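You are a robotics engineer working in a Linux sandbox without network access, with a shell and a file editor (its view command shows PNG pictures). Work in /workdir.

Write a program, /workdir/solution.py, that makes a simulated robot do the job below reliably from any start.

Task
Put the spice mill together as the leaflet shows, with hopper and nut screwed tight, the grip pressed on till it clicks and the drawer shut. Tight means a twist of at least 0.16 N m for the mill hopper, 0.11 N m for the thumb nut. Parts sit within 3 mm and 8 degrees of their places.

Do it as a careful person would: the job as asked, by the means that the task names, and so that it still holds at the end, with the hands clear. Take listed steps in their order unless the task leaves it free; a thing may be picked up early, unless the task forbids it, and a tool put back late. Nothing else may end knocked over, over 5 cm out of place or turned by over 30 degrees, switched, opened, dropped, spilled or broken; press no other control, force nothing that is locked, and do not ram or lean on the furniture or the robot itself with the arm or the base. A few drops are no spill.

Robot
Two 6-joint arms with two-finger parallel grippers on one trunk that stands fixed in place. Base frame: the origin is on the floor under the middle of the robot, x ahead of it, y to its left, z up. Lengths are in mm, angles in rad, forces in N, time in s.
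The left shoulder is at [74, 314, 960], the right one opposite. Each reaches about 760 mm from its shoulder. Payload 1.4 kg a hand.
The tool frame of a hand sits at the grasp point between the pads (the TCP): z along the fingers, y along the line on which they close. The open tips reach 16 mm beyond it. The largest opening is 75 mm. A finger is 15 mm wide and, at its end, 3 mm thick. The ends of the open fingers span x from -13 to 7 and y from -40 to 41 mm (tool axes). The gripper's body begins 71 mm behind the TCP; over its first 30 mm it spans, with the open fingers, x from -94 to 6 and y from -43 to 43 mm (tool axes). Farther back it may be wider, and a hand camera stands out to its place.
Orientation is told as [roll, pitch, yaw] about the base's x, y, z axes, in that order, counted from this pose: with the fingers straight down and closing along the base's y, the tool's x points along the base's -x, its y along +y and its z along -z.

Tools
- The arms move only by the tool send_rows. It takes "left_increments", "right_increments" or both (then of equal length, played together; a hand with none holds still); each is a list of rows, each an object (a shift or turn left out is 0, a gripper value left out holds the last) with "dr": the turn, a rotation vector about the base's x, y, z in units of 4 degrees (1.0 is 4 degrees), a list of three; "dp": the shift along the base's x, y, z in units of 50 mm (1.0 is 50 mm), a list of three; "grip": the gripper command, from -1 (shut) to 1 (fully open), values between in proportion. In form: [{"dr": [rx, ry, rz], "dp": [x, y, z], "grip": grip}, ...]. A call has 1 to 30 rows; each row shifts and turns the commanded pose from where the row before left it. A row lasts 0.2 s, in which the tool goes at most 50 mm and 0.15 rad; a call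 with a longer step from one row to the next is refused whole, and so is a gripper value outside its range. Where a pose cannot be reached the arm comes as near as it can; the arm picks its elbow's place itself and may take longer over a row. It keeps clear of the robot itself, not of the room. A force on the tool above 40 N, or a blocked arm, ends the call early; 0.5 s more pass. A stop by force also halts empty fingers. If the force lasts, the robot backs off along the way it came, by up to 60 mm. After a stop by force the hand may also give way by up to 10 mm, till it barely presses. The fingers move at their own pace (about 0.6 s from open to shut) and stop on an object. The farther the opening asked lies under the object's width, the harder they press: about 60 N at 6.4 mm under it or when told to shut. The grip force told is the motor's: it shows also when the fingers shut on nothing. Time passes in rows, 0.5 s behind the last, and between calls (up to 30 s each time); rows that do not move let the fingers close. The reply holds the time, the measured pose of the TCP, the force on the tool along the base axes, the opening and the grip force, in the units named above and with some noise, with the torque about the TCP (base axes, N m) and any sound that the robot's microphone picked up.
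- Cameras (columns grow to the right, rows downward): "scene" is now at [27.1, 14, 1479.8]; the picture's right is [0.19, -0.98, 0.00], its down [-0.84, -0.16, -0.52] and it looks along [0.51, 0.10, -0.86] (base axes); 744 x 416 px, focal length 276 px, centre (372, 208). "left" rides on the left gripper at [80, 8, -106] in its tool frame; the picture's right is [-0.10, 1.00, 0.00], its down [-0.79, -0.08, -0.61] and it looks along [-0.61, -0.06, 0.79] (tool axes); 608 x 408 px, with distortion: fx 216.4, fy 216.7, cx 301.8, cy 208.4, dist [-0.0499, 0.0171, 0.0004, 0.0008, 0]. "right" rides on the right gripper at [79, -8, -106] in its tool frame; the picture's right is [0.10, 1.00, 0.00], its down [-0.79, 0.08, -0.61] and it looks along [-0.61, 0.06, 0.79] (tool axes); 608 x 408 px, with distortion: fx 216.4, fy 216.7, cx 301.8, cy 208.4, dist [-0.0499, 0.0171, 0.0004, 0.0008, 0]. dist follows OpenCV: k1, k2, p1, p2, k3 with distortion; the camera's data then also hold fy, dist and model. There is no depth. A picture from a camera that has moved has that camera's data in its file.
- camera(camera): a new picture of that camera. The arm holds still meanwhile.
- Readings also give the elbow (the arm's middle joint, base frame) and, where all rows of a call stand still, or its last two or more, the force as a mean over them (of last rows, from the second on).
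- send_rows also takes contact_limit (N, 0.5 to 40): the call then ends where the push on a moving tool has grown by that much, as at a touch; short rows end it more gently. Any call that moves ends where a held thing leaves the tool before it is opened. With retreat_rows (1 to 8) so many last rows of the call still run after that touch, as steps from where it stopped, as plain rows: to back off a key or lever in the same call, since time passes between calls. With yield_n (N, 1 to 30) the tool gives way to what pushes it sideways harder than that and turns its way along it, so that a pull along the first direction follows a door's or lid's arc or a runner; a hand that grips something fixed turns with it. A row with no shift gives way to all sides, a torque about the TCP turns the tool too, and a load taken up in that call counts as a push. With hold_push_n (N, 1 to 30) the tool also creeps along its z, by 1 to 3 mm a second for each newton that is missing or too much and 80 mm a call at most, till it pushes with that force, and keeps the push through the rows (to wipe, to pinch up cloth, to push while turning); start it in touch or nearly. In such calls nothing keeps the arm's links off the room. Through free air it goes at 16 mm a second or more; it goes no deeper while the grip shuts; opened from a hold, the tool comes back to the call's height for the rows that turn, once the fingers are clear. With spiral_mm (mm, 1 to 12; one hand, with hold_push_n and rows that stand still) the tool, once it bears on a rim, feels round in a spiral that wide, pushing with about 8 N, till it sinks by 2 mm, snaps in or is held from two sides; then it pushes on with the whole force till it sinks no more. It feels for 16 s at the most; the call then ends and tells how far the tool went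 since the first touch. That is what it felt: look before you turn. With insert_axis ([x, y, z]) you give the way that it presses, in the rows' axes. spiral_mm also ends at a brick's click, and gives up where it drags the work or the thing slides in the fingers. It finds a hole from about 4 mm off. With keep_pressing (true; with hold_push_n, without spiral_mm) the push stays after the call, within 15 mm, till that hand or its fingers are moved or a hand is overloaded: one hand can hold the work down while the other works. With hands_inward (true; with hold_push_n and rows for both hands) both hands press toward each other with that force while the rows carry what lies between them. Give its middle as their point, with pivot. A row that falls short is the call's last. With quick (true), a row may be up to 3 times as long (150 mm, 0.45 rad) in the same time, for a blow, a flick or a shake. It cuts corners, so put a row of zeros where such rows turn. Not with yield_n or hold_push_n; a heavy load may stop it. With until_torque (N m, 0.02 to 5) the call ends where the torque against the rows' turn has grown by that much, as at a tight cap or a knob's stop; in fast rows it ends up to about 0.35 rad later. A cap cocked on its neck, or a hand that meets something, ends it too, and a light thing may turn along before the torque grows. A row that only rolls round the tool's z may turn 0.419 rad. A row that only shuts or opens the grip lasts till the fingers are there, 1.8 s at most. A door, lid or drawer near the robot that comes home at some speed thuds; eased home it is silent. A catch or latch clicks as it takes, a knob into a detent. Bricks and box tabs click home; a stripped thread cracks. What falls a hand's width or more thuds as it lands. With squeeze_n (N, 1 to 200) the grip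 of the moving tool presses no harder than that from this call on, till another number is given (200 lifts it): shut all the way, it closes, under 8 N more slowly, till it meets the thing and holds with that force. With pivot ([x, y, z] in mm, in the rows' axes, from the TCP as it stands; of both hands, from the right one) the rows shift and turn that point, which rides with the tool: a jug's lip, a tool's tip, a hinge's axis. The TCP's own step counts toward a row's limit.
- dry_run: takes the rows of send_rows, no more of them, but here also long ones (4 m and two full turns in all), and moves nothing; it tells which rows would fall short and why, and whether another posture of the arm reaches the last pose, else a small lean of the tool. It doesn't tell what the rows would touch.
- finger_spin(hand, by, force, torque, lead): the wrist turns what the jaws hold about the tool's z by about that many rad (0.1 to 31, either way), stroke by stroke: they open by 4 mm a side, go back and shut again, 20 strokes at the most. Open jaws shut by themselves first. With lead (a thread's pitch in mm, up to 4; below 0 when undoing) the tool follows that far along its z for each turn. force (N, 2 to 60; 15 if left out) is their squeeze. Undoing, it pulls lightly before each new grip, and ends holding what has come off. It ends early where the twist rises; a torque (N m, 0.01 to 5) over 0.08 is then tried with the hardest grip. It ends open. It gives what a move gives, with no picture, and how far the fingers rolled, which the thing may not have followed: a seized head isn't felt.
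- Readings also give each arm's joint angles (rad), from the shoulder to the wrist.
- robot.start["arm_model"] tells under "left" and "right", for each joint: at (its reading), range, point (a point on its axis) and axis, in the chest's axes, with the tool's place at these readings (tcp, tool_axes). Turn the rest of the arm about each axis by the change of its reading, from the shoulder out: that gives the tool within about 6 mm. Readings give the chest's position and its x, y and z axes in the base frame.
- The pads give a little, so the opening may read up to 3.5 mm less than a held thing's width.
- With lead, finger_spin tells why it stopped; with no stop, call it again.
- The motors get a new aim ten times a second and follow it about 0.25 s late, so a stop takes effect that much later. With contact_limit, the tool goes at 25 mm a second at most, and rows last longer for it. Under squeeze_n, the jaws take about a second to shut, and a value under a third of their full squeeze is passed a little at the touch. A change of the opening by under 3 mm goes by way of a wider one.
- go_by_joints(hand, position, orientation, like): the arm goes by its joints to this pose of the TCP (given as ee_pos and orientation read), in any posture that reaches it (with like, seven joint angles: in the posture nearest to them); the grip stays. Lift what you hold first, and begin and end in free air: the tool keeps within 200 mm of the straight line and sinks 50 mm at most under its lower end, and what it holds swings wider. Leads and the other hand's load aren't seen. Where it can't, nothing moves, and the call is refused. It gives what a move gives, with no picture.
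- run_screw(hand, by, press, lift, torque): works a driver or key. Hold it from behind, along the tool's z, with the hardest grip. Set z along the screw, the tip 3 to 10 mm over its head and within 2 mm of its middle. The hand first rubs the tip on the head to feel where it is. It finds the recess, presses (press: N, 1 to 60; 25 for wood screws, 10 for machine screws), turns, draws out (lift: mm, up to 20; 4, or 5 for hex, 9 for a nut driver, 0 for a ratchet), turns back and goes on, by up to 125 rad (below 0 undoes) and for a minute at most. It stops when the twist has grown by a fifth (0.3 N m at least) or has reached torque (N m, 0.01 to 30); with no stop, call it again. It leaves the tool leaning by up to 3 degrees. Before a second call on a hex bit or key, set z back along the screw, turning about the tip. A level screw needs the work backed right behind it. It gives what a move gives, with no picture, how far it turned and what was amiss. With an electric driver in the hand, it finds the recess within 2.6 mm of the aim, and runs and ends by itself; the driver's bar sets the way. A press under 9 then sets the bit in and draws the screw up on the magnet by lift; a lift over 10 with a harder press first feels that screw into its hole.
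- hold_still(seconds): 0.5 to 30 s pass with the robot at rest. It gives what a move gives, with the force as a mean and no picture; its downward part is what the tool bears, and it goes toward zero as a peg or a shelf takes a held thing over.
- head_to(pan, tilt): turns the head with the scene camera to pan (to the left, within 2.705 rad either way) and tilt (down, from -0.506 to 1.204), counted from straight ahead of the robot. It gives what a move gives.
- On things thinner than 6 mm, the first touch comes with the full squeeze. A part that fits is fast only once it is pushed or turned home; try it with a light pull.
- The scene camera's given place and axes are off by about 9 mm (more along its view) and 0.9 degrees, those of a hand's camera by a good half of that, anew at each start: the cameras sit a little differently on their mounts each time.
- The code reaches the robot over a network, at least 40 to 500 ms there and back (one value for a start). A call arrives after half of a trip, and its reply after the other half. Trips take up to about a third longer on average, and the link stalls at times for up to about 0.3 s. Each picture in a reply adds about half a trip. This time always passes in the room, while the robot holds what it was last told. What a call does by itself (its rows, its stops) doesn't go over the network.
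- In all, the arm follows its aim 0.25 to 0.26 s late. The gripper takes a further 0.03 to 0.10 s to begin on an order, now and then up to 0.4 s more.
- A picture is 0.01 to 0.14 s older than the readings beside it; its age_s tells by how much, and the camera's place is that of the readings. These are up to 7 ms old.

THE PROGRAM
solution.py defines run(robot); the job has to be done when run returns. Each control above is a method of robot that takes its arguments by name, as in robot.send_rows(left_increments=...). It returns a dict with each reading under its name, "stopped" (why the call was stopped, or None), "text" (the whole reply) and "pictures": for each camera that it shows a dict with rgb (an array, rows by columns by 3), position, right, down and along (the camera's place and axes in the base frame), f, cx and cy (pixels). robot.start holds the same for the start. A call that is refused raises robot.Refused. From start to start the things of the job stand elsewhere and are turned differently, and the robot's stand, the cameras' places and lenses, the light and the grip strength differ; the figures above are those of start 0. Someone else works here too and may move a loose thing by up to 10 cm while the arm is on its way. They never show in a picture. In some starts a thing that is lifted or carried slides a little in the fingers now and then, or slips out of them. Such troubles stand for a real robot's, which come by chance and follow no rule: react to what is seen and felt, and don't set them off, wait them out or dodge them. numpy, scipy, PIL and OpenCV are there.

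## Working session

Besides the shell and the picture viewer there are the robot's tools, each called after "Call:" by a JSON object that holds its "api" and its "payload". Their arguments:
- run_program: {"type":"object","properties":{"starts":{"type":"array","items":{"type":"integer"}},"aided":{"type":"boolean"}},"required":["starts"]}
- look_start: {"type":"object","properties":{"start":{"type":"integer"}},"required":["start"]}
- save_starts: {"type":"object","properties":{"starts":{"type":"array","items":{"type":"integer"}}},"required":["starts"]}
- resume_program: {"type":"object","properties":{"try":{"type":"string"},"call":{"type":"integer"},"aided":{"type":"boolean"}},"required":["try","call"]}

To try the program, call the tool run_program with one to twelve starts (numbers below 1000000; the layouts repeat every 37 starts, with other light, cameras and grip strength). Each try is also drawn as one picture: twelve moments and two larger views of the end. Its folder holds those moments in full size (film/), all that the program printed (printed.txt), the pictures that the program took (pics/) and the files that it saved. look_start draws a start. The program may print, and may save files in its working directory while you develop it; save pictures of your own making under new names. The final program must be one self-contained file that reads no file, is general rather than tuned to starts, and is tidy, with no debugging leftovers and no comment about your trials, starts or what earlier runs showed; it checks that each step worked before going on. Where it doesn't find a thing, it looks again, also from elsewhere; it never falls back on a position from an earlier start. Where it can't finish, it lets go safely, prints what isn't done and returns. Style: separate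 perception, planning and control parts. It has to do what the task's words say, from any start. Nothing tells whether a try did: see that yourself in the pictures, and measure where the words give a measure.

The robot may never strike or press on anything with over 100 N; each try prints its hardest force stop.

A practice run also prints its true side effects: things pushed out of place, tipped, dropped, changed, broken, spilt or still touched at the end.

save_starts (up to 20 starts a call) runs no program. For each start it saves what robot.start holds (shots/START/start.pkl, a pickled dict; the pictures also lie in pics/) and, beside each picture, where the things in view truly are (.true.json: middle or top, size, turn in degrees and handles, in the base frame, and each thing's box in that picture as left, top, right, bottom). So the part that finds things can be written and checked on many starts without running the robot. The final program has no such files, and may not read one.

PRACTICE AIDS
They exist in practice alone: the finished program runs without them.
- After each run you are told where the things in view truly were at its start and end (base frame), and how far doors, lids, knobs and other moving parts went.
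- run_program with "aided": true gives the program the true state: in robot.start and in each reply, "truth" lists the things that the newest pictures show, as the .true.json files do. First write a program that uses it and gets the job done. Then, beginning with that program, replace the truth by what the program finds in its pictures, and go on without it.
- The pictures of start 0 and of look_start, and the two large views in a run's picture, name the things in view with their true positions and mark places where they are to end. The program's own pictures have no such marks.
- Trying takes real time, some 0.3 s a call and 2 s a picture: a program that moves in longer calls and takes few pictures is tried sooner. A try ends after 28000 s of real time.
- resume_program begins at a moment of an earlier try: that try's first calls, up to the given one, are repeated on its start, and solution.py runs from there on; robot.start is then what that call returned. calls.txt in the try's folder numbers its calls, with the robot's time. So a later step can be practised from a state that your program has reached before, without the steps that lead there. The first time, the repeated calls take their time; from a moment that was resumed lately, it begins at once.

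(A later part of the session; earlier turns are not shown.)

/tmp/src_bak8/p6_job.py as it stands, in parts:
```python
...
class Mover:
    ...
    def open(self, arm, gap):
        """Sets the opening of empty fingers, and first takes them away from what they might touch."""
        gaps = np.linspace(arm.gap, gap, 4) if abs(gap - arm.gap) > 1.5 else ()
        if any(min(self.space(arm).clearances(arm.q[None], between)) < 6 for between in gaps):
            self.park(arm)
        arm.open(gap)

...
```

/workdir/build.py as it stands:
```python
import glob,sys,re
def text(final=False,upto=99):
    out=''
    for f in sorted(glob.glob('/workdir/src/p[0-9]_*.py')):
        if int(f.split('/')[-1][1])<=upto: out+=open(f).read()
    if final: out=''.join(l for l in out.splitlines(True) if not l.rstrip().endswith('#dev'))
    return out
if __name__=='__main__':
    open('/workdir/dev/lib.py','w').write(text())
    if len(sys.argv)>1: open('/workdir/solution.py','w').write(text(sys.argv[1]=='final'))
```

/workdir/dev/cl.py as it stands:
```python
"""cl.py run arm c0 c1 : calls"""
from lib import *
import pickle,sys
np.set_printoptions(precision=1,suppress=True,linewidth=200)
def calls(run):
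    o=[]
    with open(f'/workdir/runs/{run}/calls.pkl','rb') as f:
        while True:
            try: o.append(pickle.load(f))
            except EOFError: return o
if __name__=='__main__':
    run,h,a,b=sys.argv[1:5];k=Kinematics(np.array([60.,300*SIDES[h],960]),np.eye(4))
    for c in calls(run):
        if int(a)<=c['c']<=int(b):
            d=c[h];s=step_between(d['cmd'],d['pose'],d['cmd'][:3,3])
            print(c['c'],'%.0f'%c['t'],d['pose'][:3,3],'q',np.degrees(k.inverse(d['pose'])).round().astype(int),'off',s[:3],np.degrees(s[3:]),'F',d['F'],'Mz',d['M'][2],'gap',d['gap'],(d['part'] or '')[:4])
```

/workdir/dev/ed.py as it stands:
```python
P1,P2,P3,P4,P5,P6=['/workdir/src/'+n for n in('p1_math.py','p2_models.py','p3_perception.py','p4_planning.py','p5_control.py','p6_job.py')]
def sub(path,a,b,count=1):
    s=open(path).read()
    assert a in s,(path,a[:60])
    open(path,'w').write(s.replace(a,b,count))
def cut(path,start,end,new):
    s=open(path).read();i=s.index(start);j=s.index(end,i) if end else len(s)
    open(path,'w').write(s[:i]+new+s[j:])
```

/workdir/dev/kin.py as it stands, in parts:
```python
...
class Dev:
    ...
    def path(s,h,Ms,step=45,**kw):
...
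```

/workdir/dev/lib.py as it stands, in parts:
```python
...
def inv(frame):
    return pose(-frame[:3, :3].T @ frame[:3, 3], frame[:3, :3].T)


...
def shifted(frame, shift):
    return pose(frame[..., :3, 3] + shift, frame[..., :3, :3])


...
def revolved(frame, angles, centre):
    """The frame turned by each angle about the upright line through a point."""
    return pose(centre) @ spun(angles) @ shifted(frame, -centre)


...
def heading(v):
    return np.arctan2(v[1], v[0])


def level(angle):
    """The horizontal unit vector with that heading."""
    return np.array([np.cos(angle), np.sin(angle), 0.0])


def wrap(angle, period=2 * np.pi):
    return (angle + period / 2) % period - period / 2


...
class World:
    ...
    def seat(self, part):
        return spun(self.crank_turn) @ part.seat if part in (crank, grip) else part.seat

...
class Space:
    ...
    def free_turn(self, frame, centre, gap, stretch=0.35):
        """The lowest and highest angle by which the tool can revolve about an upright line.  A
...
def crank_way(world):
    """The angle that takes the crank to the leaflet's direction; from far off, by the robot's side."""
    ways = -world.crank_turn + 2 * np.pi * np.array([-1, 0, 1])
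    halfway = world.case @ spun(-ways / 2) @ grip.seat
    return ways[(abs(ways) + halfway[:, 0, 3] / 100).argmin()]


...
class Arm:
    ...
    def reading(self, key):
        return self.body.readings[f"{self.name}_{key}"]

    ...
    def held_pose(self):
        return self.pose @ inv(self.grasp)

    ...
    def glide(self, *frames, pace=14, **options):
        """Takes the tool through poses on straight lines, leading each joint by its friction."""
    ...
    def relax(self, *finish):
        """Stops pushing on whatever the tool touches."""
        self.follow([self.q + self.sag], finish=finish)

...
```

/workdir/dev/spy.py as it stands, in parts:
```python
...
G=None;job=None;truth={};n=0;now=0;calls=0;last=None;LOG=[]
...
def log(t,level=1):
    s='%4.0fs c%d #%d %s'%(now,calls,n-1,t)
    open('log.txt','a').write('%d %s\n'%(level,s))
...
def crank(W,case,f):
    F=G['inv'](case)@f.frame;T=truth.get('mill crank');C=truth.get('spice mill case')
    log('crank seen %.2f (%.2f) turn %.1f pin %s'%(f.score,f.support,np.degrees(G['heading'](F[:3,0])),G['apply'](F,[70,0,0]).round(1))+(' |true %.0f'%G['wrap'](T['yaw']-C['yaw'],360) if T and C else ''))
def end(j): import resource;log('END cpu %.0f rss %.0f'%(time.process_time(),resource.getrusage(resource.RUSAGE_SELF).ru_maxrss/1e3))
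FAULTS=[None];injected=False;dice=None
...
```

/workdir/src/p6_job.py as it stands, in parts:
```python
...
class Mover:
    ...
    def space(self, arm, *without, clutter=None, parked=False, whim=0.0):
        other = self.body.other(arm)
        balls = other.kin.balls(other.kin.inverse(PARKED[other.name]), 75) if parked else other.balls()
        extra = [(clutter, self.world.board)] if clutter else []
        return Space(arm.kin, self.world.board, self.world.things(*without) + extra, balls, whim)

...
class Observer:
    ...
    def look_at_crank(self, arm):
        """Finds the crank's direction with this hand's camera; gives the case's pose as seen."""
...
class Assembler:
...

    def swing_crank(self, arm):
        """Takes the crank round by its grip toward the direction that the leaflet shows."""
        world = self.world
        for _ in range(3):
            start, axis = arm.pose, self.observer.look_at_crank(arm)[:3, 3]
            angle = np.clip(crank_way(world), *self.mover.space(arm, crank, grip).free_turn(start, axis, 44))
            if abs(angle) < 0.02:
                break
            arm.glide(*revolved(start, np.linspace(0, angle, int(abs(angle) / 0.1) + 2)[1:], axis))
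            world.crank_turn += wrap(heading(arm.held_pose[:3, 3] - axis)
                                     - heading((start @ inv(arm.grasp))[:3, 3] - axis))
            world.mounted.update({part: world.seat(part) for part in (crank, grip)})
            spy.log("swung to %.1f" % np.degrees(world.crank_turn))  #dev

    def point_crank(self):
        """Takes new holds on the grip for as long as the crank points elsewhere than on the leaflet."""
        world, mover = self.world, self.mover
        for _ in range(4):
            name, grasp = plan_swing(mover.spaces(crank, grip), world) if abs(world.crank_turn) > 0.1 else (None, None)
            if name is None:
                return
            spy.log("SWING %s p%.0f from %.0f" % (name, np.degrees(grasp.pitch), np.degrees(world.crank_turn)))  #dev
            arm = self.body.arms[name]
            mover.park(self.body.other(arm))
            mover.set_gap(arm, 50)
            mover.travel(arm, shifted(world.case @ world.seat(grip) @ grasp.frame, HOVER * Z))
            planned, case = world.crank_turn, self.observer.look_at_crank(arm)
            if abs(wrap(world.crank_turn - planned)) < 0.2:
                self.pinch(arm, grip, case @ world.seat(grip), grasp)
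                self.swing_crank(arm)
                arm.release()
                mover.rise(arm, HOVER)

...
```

```bash
cd /workdir && ls runs/039_start1021/pics | head -5; ls runs/039_start1021/pics | wc -l; cat > dev/mon.py <<'E'
import sys,glob,cv2,numpy as np
run,a,b,cols,size=sys.argv[1],int(sys.argv[2]),int(sys.argv[3]),int(sys.argv[4]),int(sys.argv[5])
fs=[f for f in sorted(glob.glob(f'/workdir/runs/{run}/pics/*.png'))]
ims=[]
for f in fs:
    n=f.split('/')[-1]
    if a<=int(n.split('_')[0])<=b and ('scene' not in n or len(sys.argv)>6):
        im=cv2.resize(cv2.imread(f),(size,size*2//3),interpolation=cv2.INTER_AREA);cv2.putText(im,n[:-4],(3,13),0,0.45,(0,255,255),1);ims.append(im)
while len(ims)%cols: ims.append(np.zeros_like(ims[0]))
cv2.imwrite('/workdir/v/a.png',np.vstack([np.hstack(ims[i:i+cols]) for i in range(0,len(ims),cols)]))
E
ls runs/039_start1021/pics | grep png | tr '\n' ' '; grep -h "fingers met" runs/03[3-8]*/log.txt | wc -l;  grep -B4 "fingers met" runs/03[3-8]*/log.txt | cut -c1-200 | grep -v ":[23] \|-[23] "
```

```text
000_left.json
000_left.png
000_right.json
000_right.png
000_scene.json
130
000_left.png 000_right.png 000_scene.png 004_scene.png 007_left.png 011_left.png 015_left.png 019_left.png 023_left.png 027_right.png 032_right.png 036_right.png 040_right.png 044_right.png 049_left.png 051_left.png 055_right.png 058_right.png 060_scene.png 061_scene.png 065_left.png 075_left.png 086_right.png 098_right.png 109_scene.png 112_left.png 121_left.png 128_left.png 131_scene.png 135_left.png 146_left.png 154_left.png 158_scene.png 161_left.png 171_left.png 224_scene.png 227_left.png 238_left.png 247_left.png 251_scene.png 255_right.png 266_right.png 273_right.png 277_scene.png 280_right.png 290_right.png 296_scene.png 300_left.png 309_left.png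 319_left.png 323_scene.png 327_left.png 336_left.png 341_left.png 348_left.png 351_right.png 451_scene.png 454_right.png 463_right.png 468_right.png 475_right.png 480_right.png 482_right.png 489_right.png 495_left.png 13
runs/033_start153/log.txt-1 1059s c481 #64 MOVE grip right mount hold (0, 0, 29) pitch 30>30 gap 46 cost 0.5 to [495.  -4. 916.]
runs/033_start153/log.txt-1 1066s c484 #65 close grip 0.86 (0.78) at [ 359. -196.  773.] tilt 0 |true err [-0.1  0.4  2.1] tilt 0
runs/033_start153/log.txt:1 1074s c489 #65 SETBACK the fingers met something on their way down
--
runs/033_start153/log.txt-1 1081s c493 #66 MOVE grip right mount hold (0, 0, 29) pitch 30>30 gap 46 cost 0.5 to [495.  -4. 916.]
runs/033_start153/log.txt-1 1089s c496 #67 close grip 0.85 (0.76) at [ 359. -196.  773.] tilt 0 |true err [ 0.2 -0.1  2. ] tilt 0
runs/033_start153/log.txt:1 1096s c501 #67 SETBACK the fingers met something on their way down
--
runs/033_start153/log.txt-1 1104s c505 #68 MOVE grip right mount hold (0, 0, 29) pitch 45>45 gap 46 cost 2.3 to [495.  -4. 916.]
runs/033_start153/log.txt-1 1112s c508 #69 close grip 0.86 (0.80) at [ 359. -195.  774.] tilt 0 |true err [-0.2 -0.9  2.9] tilt 0
runs/033_start153/log.txt:1 1120s c514 #69 SETBACK the fingers met something on their way down
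--
runs/033_start153/log.txt-1 1129s c518 #70 MOVE grip right mount hold (0, 0, 29) pitch 45>45 gap 46 cost 3.0 to [495.  -4. 916.]
runs/033_start153/log.txt-1 1137s c521 #71 close grip 0.87 (0.81) at [ 359. -195.  774.] tilt 0 |true err [-0.1 -1.3  3. ] tilt 0
runs/033_start153/log.txt:1 1145s c527 #71 SETBACK the fingers met something on their way down
--
runs/033_start155/log.txt-1  695s c333 #59 MOVE thumb nut right ASIDE hold (0, 0, 10) pitch 30>30 gap 41 cost 5.7 to [ 343. -208.  752.]
runs/033_start155/log.txt-1  702s c336 #60 close thumb nut 0.83 (0.84) at [ 342. -299.  751.] tilt 0 |true err [-3.7  0.7  1.2] tilt 0
runs/033_start155/log.txt:1  707s c340 #60 SETBACK the fingers met something on their way down
--
runs/034_start204/log.txt-1  462s c242 #42 find cover 0.69 (0.55) at [450. 381. 761.] tilt 0 |true err [ 4.4  1.1 -8.1] tilt 18
runs/034_start204/log.txt-1  462s c242 #42 MOVE cover left mount hold (0, 0, 18) pitch 30>30 gap 39 cost 0.6 to [409. 173. 874.]
runs/034_start204/log.txt-1  467s c245 #43 close cover 0.63 (0.53) at [448. 378. 763.] tilt 0 |true err [ 2.5 -1.4 -5.9] tilt 18
runs/034_start204/log.txt:1  471s c249 #43 SETBACK the fingers met something on their way down
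--
runs/034_start209/log.txt-1  574s c305 #53 MOVE crank right ASIDE hold (42, 0, 8) pitch 15>15 gap 29 cost 9.1 to [ 432. -195.  752.]
runs/034_start209/log.txt-1  585s c308 #54 close crank 0.66 (0.79) at [ 517. -270.  754.] tilt 0 |true err [-4.9 -3.   0.3] tilt 0 dyaw 0.1
runs/034_start209/log.txt:1  589s c311 #54 SETBACK the fingers met something on their way down
--
runs/034_start211/log.txt-1  484s c270 #61 MOVE collar left ASIDE hold (0, 0, 8) pitch 30>30 gap 47 cost 3.7 to [306. 175. 752.]
runs/034_start211/log.txt-1  490s c272 #62 close collar 0.77 (0.73) at [443. 323. 754.] tilt 0 |true err [ 0.9 -5.4 -3.5] tilt 0
runs/034_start211/log.txt:1  495s c276 #62 SETBACK the fingers met something on their way down
--
runs/034_start211/log.txt-1  501s c280 #63 MOVE collar left ASIDE hold (0, 0, 8) pitch 30>30 gap 47 cost 3.8 to [306. 175. 752.]
runs/034_start211/log.txt-1  507s c283 #64 close collar 0.76 (0.70) at [440. 322. 753.] tilt 0 |true err [-1.4 -5.8 -3.8] tilt 0
runs/034_start211/log.txt:1  511s c286 #64 SETBACK the fingers met something on their way down
--
runs/034_start211/log.txt-1  517s c290 #65 MOVE collar left ASIDE hold (0, 0, 8) pitch 30>30 gap 47 cost 5.6 to [306. 135. 752.]
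runs/034_start211/log.txt-1  524s c293 #66 close collar 0.78 (0.74) at [440. 323. 754.] tilt 0 |true err [-1.9 -5.6 -3.4] tilt 0
runs/034_start211/log.txt:1  529s c296 #66 SETBACK the fingers met something on their way down
--
runs/034_start211/log.txt-1  535s c300 #67 MOVE collar left ASIDE hold (0, 0, 8) pitch 15>15 gap 47 cost 6.4 to [305. 255. 752.]
runs/034_start211/log.txt-1  540s c303 #68 close collar 0.82 (0.78) at [442. 325. 752.] tilt 1 |true err [ 0.9 -3.  -4.9] tilt 0
runs/034_start211/log.txt:1  546s c307 #68 SETBACK the fingers met something on their way down
--
runs/035_start229/log.txt-1  596s c310 #55 MOVE thumb nut right ASIDE hold (0, 0, 10) pitch 30>30 gap 41 cost 6.3 to [ 335. -208.  752.]
runs/035_start229/log.txt-1  601s c312 #56 close thumb nut 0.84 (0.86) at [ 336. -300.  751.] tilt 0 |true err [-2.7  0.8  1.3] tilt 0
runs/035_start229/log.txt:1  606s c316 #56 SETBACK the fingers met something on their way down
--
runs/037_start318/log.txt-1  414s c209 #35 MOVE collar right mount hold (0, 0, 8) pitch 30>30 gap 47 cost 0.1 to [445.  60. 895.]
runs/037_start318/log.txt-1  425s c213 #36 close collar 0.79 (0.78) at [278. 207. 758.] tilt 0 |true err [-2.2  3.   1.2] tilt 0
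runs/037_start318/log.txt:1  430s c217 #36 SETBACK the fingers met something on their way down
```

```bash
cd /workdir && grep -v '^[3]' runs/037_start318/log.txt | cut -c3-170 | awk '$1+0>=410 && $1+0<=480'; cd dev; python3 cl.py 037_start318 right 211 218; for s in 1025 1028; do ls ../runs/039_start$s/pics | grep png | tr '\n' ' ' | sed 's/.png//g'; echo; done; python3 mon.py 039_start1021 227 296 4 320
```

```text
 414s c209 #35 board in scene 0.88 [0.4 0.5 0. ] 0.0
 414s c209 #35 mill in scene 0.80 [ 1.7 -0.3 -1.8] 0.0
 414s c209 #35 MOVE collar right mount hold (0, 0, 8) pitch 30>30 gap 47 cost 0.1 to [445.  60. 895.]
 425s c213 #36 close collar 0.79 (0.78) at [278. 207. 758.] tilt 0 |true err [-2.2  3.   1.2] tilt 0
 430s c217 #36 SETBACK the fingers met something on their way down
 441s c222 #37 board in scene 0.88 [0.4 0.6 0. ] 0.0
 441s c222 #37 mill in scene 0.81 [ 1.9 -0.2 -1.8] 0.1
 441s c222 #37 MOVE collar right mount hold (0, 0, 8) pitch 30>30 gap 47 cost 0.1 to [445.  60. 895.]
 452s c226 #38 close collar 0.80 (0.79) at [278. 207. 758.] tilt 0 |true err [-2.3  2.5  1.4] tilt 0
 458s c231 #38 picked gap 28.9 miss [-0.2  0.4  2.8]
 464s c236 #39 held 0.73 [-1.7  0.5  1.4] [0.2 1.2 0. ]; wide 0.74 [-1.5  0.6  1.2] [ 0.2  1.4 -0.1] |true err [2.5 0.8 1.2] tilt 1 own tilt 1.9
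 464s c236 #39 mill 0.66 [ 0.3 -0.7  2.3] [-0.17  0.37  0.11]
 468s c239 #39   lower (0, 0): -1.9 F [-0.1, -0.1, 1.4]
 471s c242 #40 mill 0.62 [-0.9 -1.2  1.9] [-0.24  0.45  0.05]
 471s c242 #40 VERIFY collar 0.58 off [ 0.5 -0.1  0.2] tilt 1.9 |true foot 143.0 (seat 143.3) tilt 0
 478s c245 #41 board in scene 0.88 [0.4 0.5 0. ] 0.0
 478s c245 #41 mill in scene 0.80 [ 0.6 -0.5  0.1] 0.0
 478s c245 #41 MOVE crank right ASIDE hold (24, 0, 8) pitch 30>30 gap 29 cost 5.5 to [ 446. -101.  752.]
211 422 [ 368.3   46.6 1000.7] q [45 19 82 43 14 20] off [ 1.  -1.   1.3] [-0.3  0.1 -0.1] F [-2.9, -2.2, -1.7] Mz 0.05 gap 49.6 
212 425 [258.2 214.  827.3] q [67 48 76 23 10 10] off [-0.2 -1.8  1.6] [-0.2  0.2  0.2] F [-1.4, -1.7, 0.5] Mz 0.02 gap 49.6 
214 427 [259.  215.7 828.6] q [67 48 76 22 10 10] off [ 0.6 -0.1  2.9] [ 0.3 -0.1  0.2] F [0.4, 0.9, 0.3] Mz -0.01 gap 47.7 
215 428 [259.7 218.5 802.1] q [67 51 76 19 10 10] off [-0.9 -1.8  1.3] [-0.3  0.2  0.2] F [-1.5, -2.3, -0.3] Mz 0.03 gap 47.7 
216 430 [261.7 218.6 784.6] q [67 53 77 16 10 10] off [-0.7  1.2  6.5] [0.3 0.1 0.2] F [-0.7, -1.1, 1.1] Mz 0.01 gap 47.7 
217 430 [263.  222.4 786.7] q [67 53 76 16 10 10] off [1.9 1.2 7.2] [ 0.4 -0.1 -0. ] F [0.8, 2.9, -1.1] Mz -0.01 gap 47.7 
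218 431 [261.9 223.  785.8] q [67 53 76 16  9  9] off [0.8 1.8 6.3] [ 0.4 -0.4 -0.2] F [-0.3, -0.9, 0.3] Mz 0.04 gap 63.6 
000_left 000_right 000_scene 004_scene 007_left 011_left 015_left 020_left 023_left 029_right 033_right 037_right 040_right 044_right 049_left 051_left 056_right 058_right 061_scene 062_scene 067_right 075_right 083_scene 085_left 095_left 100_left 112_right 123_right 139_left 150_left 161_scene 164_left 175_left 180_left 183_scene 187_left 198_left 205_left 209_scene 212_left 214_scene 216_left 224_left 273_scene 276_left 286_left 294_left 298_scene 301_left 311_left 318_left 323_scene 326_right 335_right 346_right 349_scene 353_left 363_left 366_left 370_right 466_scene 470_right 480_right 487_right 489_right 495_right 
000_left 000_right 000_scene 004_scene 007_left 011_left 015_left 020_left 024_left 029_right 033_right 037_right 041_right 045_right 049_left 052_left 056_right 058_right 061_scene 062_scene 065_left 074_left 085_right 095_right 108_scene 111_left 120_left 127_left 130_scene 134_left 144_left 152_left 156_scene 159_left 168_left 213_scene 216_left 225_left 233_left 237_scene 240_left 249_left 255_left 259_scene 262_right 273_right 284_right 288_scene 292_left 302_left 307_left 310_right 403_scene 407_left 416_left 421_left 427_left 429_left 437_right 
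```

View /workdir/v/a.png

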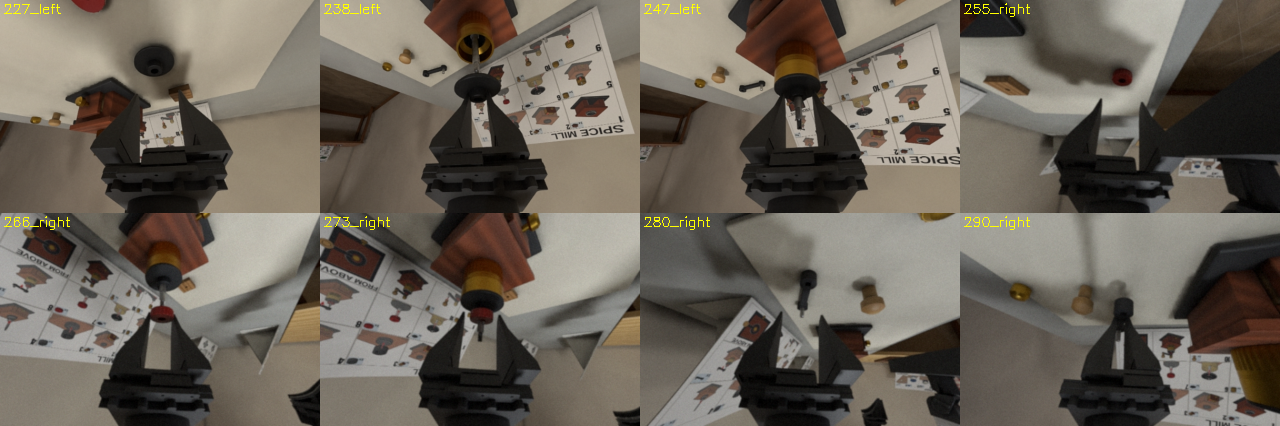

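```bash
cd /workdir/dev; python3 mon.py 039_start1021 75 98 3 420; cp ../v/a.png ../v/b1.png; python3 mon.py 039_start1028 74 95 3 420; cp ../v/a.png ../v/b2.png; python3 mon.py 039_start1025 95 150 3 420; python3 -c "
import cv2,numpy as np
cv2.imwrite('../v/a.png',np.vstack([cv2.imread('../v/%s.png'%n) for n in ('b1','b2','a')]))"; sed -n 68,95p ../runs/039_start1021/calls.txt | tr '\n' ';'; grep -h -A3 "knob" ../runs/03[5-8]*/log.txt | grep "knob\|picked" | cut -c3-150 | awk '/knob/{k=$0} /picked/{print k, "|", $0}' | cut -c16-200 | head -60
```

```text
68 183.7 s send_rows;69 184.6 s send_rows;70 185.5 s send_rows;71 187.0 s send_rows;72 188.5 s send_rows;73 190.3 s send_rows;74 192.1 s send_rows;75 193.2 s send_rows;76 193.4 s camera;77 195.2 s send_rows;78 196.5 s send_rows;79 197.8 s send_rows;80 198.9 s send_rows;81 202.6 s send_rows;82 204.1 s send_rows;83 205.4 s send_rows;84 206.6 s send_rows;85 212.5 s send_rows;86 212.7 s camera;87 215.1 s send_rows;88 218.4 s send_rows;89 218.6 s camera;90 220.9 s send_rows;91 222.2 s send_rows;92 223.8 s send_rows;93 225.3 s send_rows;94 228.3 s send_rows;95 229.8 s send_rows;nob left gap 34 p45 left 0: seen 0.67 [  0.  -88.2  12.2], thought out 36.6 |  199s c84 #22 picked gap 16.6 miss [-1.2 -0.9 -0.8]
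knob left gap 34 p45 left 0: seen 0.64 [  0.1 -87.9  12.6], thought out 35.4 |  229s c105 #25 picked gap 16.6 miss [ 0.5 -0.   0.5]
nob right gap 34 p45 left 0: seen 0.65 [ -0.5 -91.3  12.9], thought out 37.9 |  169s c70 #19 picked gap 16.5 miss [0.9 0.6 0.2]
nob right gap 34 p45 left 0: seen 0.75 [  -0.1 -102.4   12.4], thought out 51.7 |  175s c74 #19 picked gap 16.5 miss [ 0.2 -0.2 -1. ]
nob right gap 72 p-15 left 24: seen 0.53 [  -0.2 -112.9   10.6], thought out 63.0 |  243s c97 #25 picked gap 56.9 miss [ 0.9 -0.9 -0.4]
knob right gap 34 p-15 left 0: seen 0.50 [  0.6 -75.1  13.1], thought out 23.5 |  271s c110 #26 picked gap 16.6 miss [-0.1 -0.3  0.1]
knob right gap 34 p45 left 0: seen 0.67 [ -0.7 -91.1  13.2], thought out 36.2 |  253s c113 #28 picked gap 16.5 miss [-0.2 -0.8 -0.1]
nob left gap 72 p30 left 36: seen 0.76 [  -2.1 -124.6   10. ], thought out 71.6 |  210s c88 #22 picked gap 56.7 miss [ 0.2  0.9 -0.3]
nob right gap 34 p-15 left 0: seen 0.56 [ -2.4 -89.7  13.5], thought out 40.4 |  237s c101 #23 picked gap 17.4 miss [-0.5 -0.3 -0.2]
nob left gap 34 p45 left 0: seen 0.66 [  1.4 -88.4  12.9], thought out 34.6 |  188s c78 #20 picked gap 16.6 miss [-0.6  0.5 -0.4]
knob left gap 34 p45 left 0: seen 0.66 [ -0.1 -88.9  12.4], thought out 37.6 |  226s c105 #25 picked gap 16.5 miss [-1.1  0.2 -0.3]
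nob right gap 34 p-15 left 0: seen 0.62 [  -1.2 -101.9   13.4], thought out 51.4 |  216s c93 #24 picked gap 17.5 miss [ 0.7 -0.8  0.7]
nob right gap 34 p-15 left 0: seen 0.63 [ -1.1 -99.2  12.1], thought out 50.5 |  243s c91 #22 picked gap 17.5 miss [ 0.8 -0.4 -1.3]
nob right gap 34 p45 left 0: seen 0.67 [ -0.3 -90.8  12.5], thought out 37.5 |  196s c91 #22 picked gap 16.5 miss [1.  0.5 0.5]
nob left gap 34 p45 left 0: seen 0.68 [   0.6 -102.4   12.9], thought out 49.7 |  212s c85 #22 picked gap 16.6 miss [ 0.2 -0.2 -0.4]
knob right gap 34 p45 left 0: seen 0.66 [ -0.5 -89.2  12.9], thought out 36.8 |  238s c109 #26 picked gap 16.6 miss [-0.8 -1.2 -0.9]
nob left gap 34 p45 left 0: seen 0.62 [ -0.2 -90.6  12.7], thought out 37.6 |  190s c83 #22 picked gap 16.5 miss [-1.   0.9 -0.1]
nob left gap 34 p45 left 0: seen 0.68 [  -0.9 -102.4   12.2], thought out 49.4 |  187s c71 #19 picked gap 16.6 miss [ 0.8 -0.1 -0. ]
nob left gap 34 p45 left 0: seen 0.66 [ -1.1 -89.2  12.5], thought out 36.8 |  193s c68 #19 picked gap 16.5 miss [-0.6  0.2  0.6]
nob right gap 34 p45 left 0: seen 0.64 [ -1.  -89.1  12.6], thought out 35.3 |  212s c103 #25 picked gap 16.6 miss [-0.   1.   0.5]
nob right gap 34 p0 left 0: seen 0.62 [ -1.8 -88.6  13.3], thought out 37.8 |  197s c90 #22 picked gap 16.5 miss [-0.1  0.2  0.1]
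nob right gap 72 p15 left 48: seen 0.74 [  -0.5 -116.2    9.8], thought out 63.7 |  163s c67 #19 picked gap 56.8 miss [0.3 0.2 0.1]
nob right gap 34 p-15 left 0: seen 0.63 [  -0.5 -122.8   11.3], thought out 71.3 |  211s c89 #22 picked gap 17.5 miss [ 0.1  2.2 -0. ]
nob right gap 34 p-15 left 0: seen 0.59 [  0.5 -96.7  12. ], thought out 48.1 |  205s c93 #22 picked gap 17.7 miss [-0.4 -0.4 -1.1]
nob right gap 34 p-15 left 0: seen 0.60 [  -1.2 -102.2   12.4], thought out 51.0 |  230s c91 #22 picked gap 17.7 miss [-0.1 -0.4  1.1]
nob left gap 34 p45 left 0: seen 0.65 [ -0.5 -88.4  12.6], thought out 35.5 |  174s c68 #19 picked gap 16.5 miss [0.2 0.5 0.1]
nob left gap 34 p45 left 0: seen 0.68 [ -0.7 -93.6  12.8], thought out 36.8 |  217s c87 #22 picked gap 16.5 miss [-0.4 -0.7 -1. ]
nob left gap 34 p45 left 0: seen 0.72 [   0.2 -100.9   12.4], thought out 49.1 |  175s c70 #19 picked gap 16.7 miss [ 0.7  0.4 -0.1]
nob left gap 34 p45 left 0: seen 0.66 [  0.4 -88.4  12.6], thought out 35.8 |  195s c72 #19 picked gap 16.8 miss [ 0.5 -0.9  0.6]
nob left gap 34 p45 left 0: seen 0.69 [   0.1 -117.4   10.4], thought out 65.1 |  200s c85 #22 picked gap 16.6 miss [-0.2  0.5 -0.1]
nob left gap 34 p45 left 0: seen 0.65 [ -1.1 -88.   12.8], thought out 34.2 |  179s c70 #19 picked gap 16.7 miss [ 0.2 -1.   0.1]
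knob right gap 34 p45 left 0: seen 0.64 [ -1.2 -90.3  12.8], thought out 36.8 |  253s c105 #25 picked gap 16.5 miss [-0.3  0.4  1.6]
nob left gap 34 p45 left 0: seen 0.62 [  0.1 -91.1  13.1], thought out 36.4 |  212s c89 #22 picked gap 16.8 miss [-0.  -1.3 -0.2]
nob right gap 34 p-15 left 0: seen 0.61 [   0.9 -100.2   13.4], thought out 50.3 |  182s c73 #19 picked gap 17.8 miss [-0.5 -0.1 -0.3]
nob left gap 34 p45 left 0: seen 0.57 [ -0.  -88.2  12.9], thought out 35.7 |  197s c70 #19 picked gap 16.4 miss [-0.6 -1.1 -0. ]
nob left gap 34 p45 left 0: seen 0.71 [  -1.9 -103.2   11.9], thought out 51.9 |  201s c88 #22 picked gap 16.7 miss [0.1 0.7 1.1]
nob left gap 34 p45 left 0: seen 0.66 [ -1.3 -90.   12.5], thought out 37.9 |  266s c102 #25 picked gap 16.7 miss [0.9 0.1 0.4]
nob right gap 34 p-15 left 0: seen 0.60 [   5.2 -121.4   13.1], thought out 69.1 |  184s c70 #19 picked gap 17.6 miss [ 0.6 -0.3  0. ]
knob left gap 34 p45 left 0: seen 0.66 [ -0.  -90.2  12.8], thought out 36.8 |  258s c106 #26 picked gap 16.6 miss [-1.4  0.1  1. ]
nob left gap 34 p45 left 0: seen 0.64 [ -1.2 -88.9  12.8], thought out 36.2 |  206s c92 #22 picked gap 16.6 miss [1.3 0.9 0.8]
nob left gap 34 p-15 left 0: seen 0.66 [  -1.1 -121.5   10.4], thought out 70.2 |  284s c101 #25 picked gap 17.4 miss [ 0.1  0.5 -0.1]
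nob left gap 34 p45 left 0: seen 0.62 [  0.  -90.   12.6], thought out 37.7 |  231s c85 #22 picked gap 16.6 miss [-0.3  0.2 -0.5]
nob left gap 34 p45 left 0: seen 0.67 [   0.1 -103.4   12.6], thought out 50.8 |  199s c85 #22 picked gap 16.6 miss [-0.5 -0.6 -0.9]
knob right gap 34 p45 left 0: seen 0.63 [ -0.2 -90.4  12.6], thought out 38.3 |  241s c105 #25 picked gap 16.6 miss [1.  0.2 1.2]
nob left gap 34 p45 left 0: seen 0.62 [ -0.9 -89.1  12.7], thought out 37.5 |  259s c99 #26 picked gap 16.6 miss [ 0.3  0.7 -0.4]
nob left gap 34 p45 left 0: seen 0.70 [   0.3 -103.3   12.6], thought out 49.9 |  178s c70 #19 picked gap 16.6 miss [-0.6 -0.3  0.5]
nob left gap 34 p45 left 0: seen 0.61 [ -0.1 -87.7  12.5], thought out 36.3 |  236s c104 #25 picked gap 16.5 miss [-0.9 -1.7 -0.7]
```

View /workdir/v/a.png

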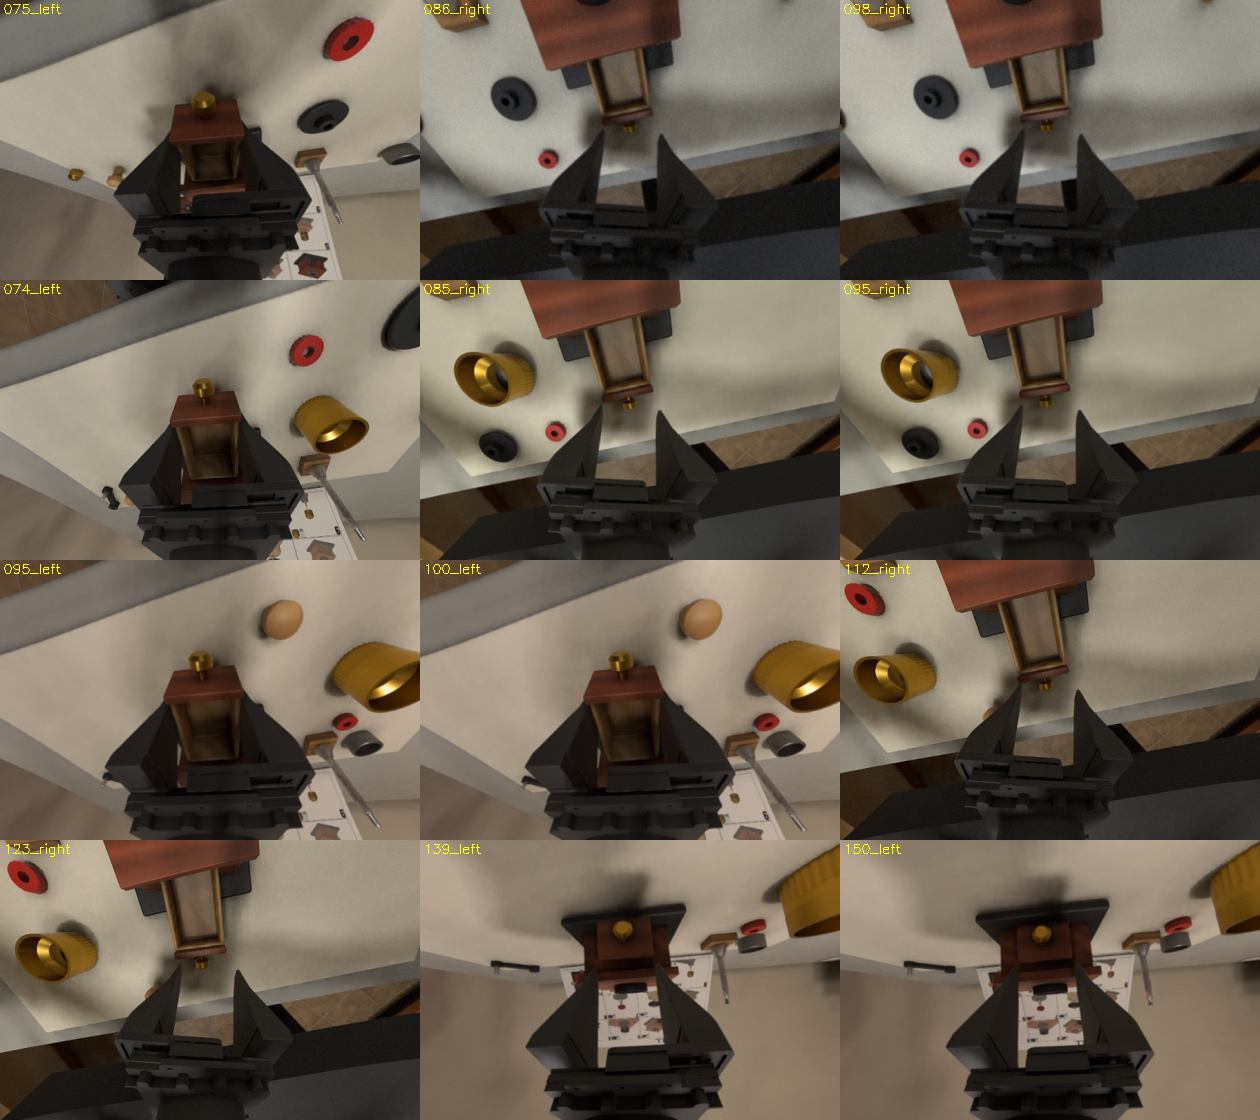

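```bash
cd /workdir && python3 - <<'E'
import sys; sys.path.insert(0,'dev')
from ed import *
cut(P6,"    def swing_crank(self, arm):","    def point_crank(self):",'''    def swing_crank(self, arm):
        """Takes the crank round by its grip toward the direction that the leaflet shows."""
        world = self.world
        for count in range(4):
            start, axis = arm.pose, self.observer.look_at_crank(arm)[:3, 3]
            angle = np.clip(crank_way(world), *self.mover.space(arm, crank, grip).free_turn(start, axis, 44))
            if abs(angle) > 0.02:
                arm.glide(*revolved(start, np.linspace(0, angle, int(abs(angle) / 0.1) + 2)[1:], axis))
                world.crank_turn += wrap(heading(arm.held_pose[:3, 3] - axis)
                                         - heading((start @ inv(arm.grasp))[:3, 3] - axis))
                world.mounted.update({part: world.seat(part) for part in (crank, grip)})
                spy.log("swung to %.1f" % np.degrees(world.crank_turn))  #dev
            elif count:
                break
            if not count:
                self.right_spindle(arm, axis)

    @staticmethod
    def right_spindle(arm, axis):
        """Pressing on the grip makes the spindle lean within its play; a light push takes that back."""
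        inward = level(heading(axis - arm.held_pose[:3, 3]))
        push = 10 * inward + 4 * Z
        before, push = arm.pose, spy.push(inward)  #dev
        arm.glide(shifted(arm.pose, push), pace=4)
        spy.pushed(arm, before, inward)  #dev
        arm.relax()
        spy.pushed(arm, before, inward)  #dev

''')
E
cat >> dev/spy.py <<'E'
TUMBLES=[None]
def push(inward):
    a,b=[(7,0),(7,4),(10,0),(10,4),(13,4)][np.random.default_rng().integers(5)]
    log('PUSH %d in %d up; %s'%(a,b,lean()));return a*inward+b*np.array([0,0,1.])
def pushed(arm,before,inward):
    d=(arm.pose-before)[:3,3];log('pushed in %.1f side %.1f up %.1f F %s'%(d@inward,d@np.cross([0,0,1],inward),d[2],arm.reading('ft_force')))
def lean():
    c=truth.get('spice mill case')
    if not c: return ''
    yaw=np.radians(c['yaw']);ax=np.array(c['centre'][:2])+5*np.array([-np.sin(yaw),np.cos(yaw)])
    return 'lean '+' '.join('%s%s'%(k[-5:],(np.array(truth[k]['centre'][:2])-ax).round()) for k in('hopper cover','thrust collar','thumb nut','crank grip') if k in truth)+' z %s'%truth['crank grip']['centre'][2]
E
python3 - <<'E'
s=open('/workdir/dev/spy.py').read()
s=s.replace("""+(' |true %.0f'%G['wrap'](T['yaw']-C['yaw'],360) if T and C else ''))""","""+(' |true %.0f'%G['wrap'](T['yaw']-C['yaw'],360) if T and C else '')+(' '+lean() if G['nut'] in W.mounted else ''))""")
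s=s.replace("log('END cpu %.0f rss %.0f'%(","log('END '+lean()+' cpu %.0f rss %.0f'%(")
open('/workdir/dev/spy.py','w').write(s)
E
python3 build.py dev && python3 dev/names.py | grep -v "unused local"; python3 -c "import solution"; grep -n "TUMBLES" dev/spy.py | cut -c1-120; sed -n '/def swing_crank/,/def point_crank/p' src/p6_job.py
```

```text
stored, never read set()
lines 2805 longest 120
79:TUMBLES=['crank','crank','crank','crank','drawer','drawer','spindle','cover','hopper','grip','thumb nut','ring burr']
82:    if victim2==0: victim2=TUMBLES[np.random.default_rng().integers(len(TUMBLES))];log('VICTIM %s'%victim2)
101:TUMBLES=[None]
    def swing_crank(self, arm):
        """Takes the crank round by its grip toward the direction that the leaflet shows."""
        world = self.world
        for count in range(4):
            start, axis = arm.pose, self.observer.look_at_crank(arm)[:3, 3]
            angle = np.clip(crank_way(world), *self.mover.space(arm, crank, grip).free_turn(start, axis, 44))
            if abs(angle) > 0.02:
                arm.glide(*revolved(start, np.linspace(0, angle, int(abs(angle) / 0.1) + 2)[1:], axis))
                world.crank_turn += wrap(heading(arm.held_pose[:3, 3] - axis)
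                                         - heading((start @ inv(arm.grasp))[:3, 3] - axis))
                world.mounted.update({part: world.seat(part) for part in (crank, grip)})
                spy.log("swung to %.1f" % np.degrees(world.crank_turn))  #dev
            elif count:
                break
            if not count:
                self.right_spindle(arm, axis)

    @staticmethod
    def right_spindle(arm, axis):
        """Pressing on the grip makes the spindle lean within its play; a light push takes that back."""
        inward = level(heading(axis - arm.held_pose[:3, 3]))
        push = 10 * inward + 4 * Z
        before, push = arm.pose, spy.push(inward)  #dev
        arm.glide(shifted(arm.pose, push), pace=4)
        spy.pushed(arm, before, inward)  #dev
        arm.relax()
        spy.pushed(arm, before, inward)  #dev

    def point_crank(self):
```

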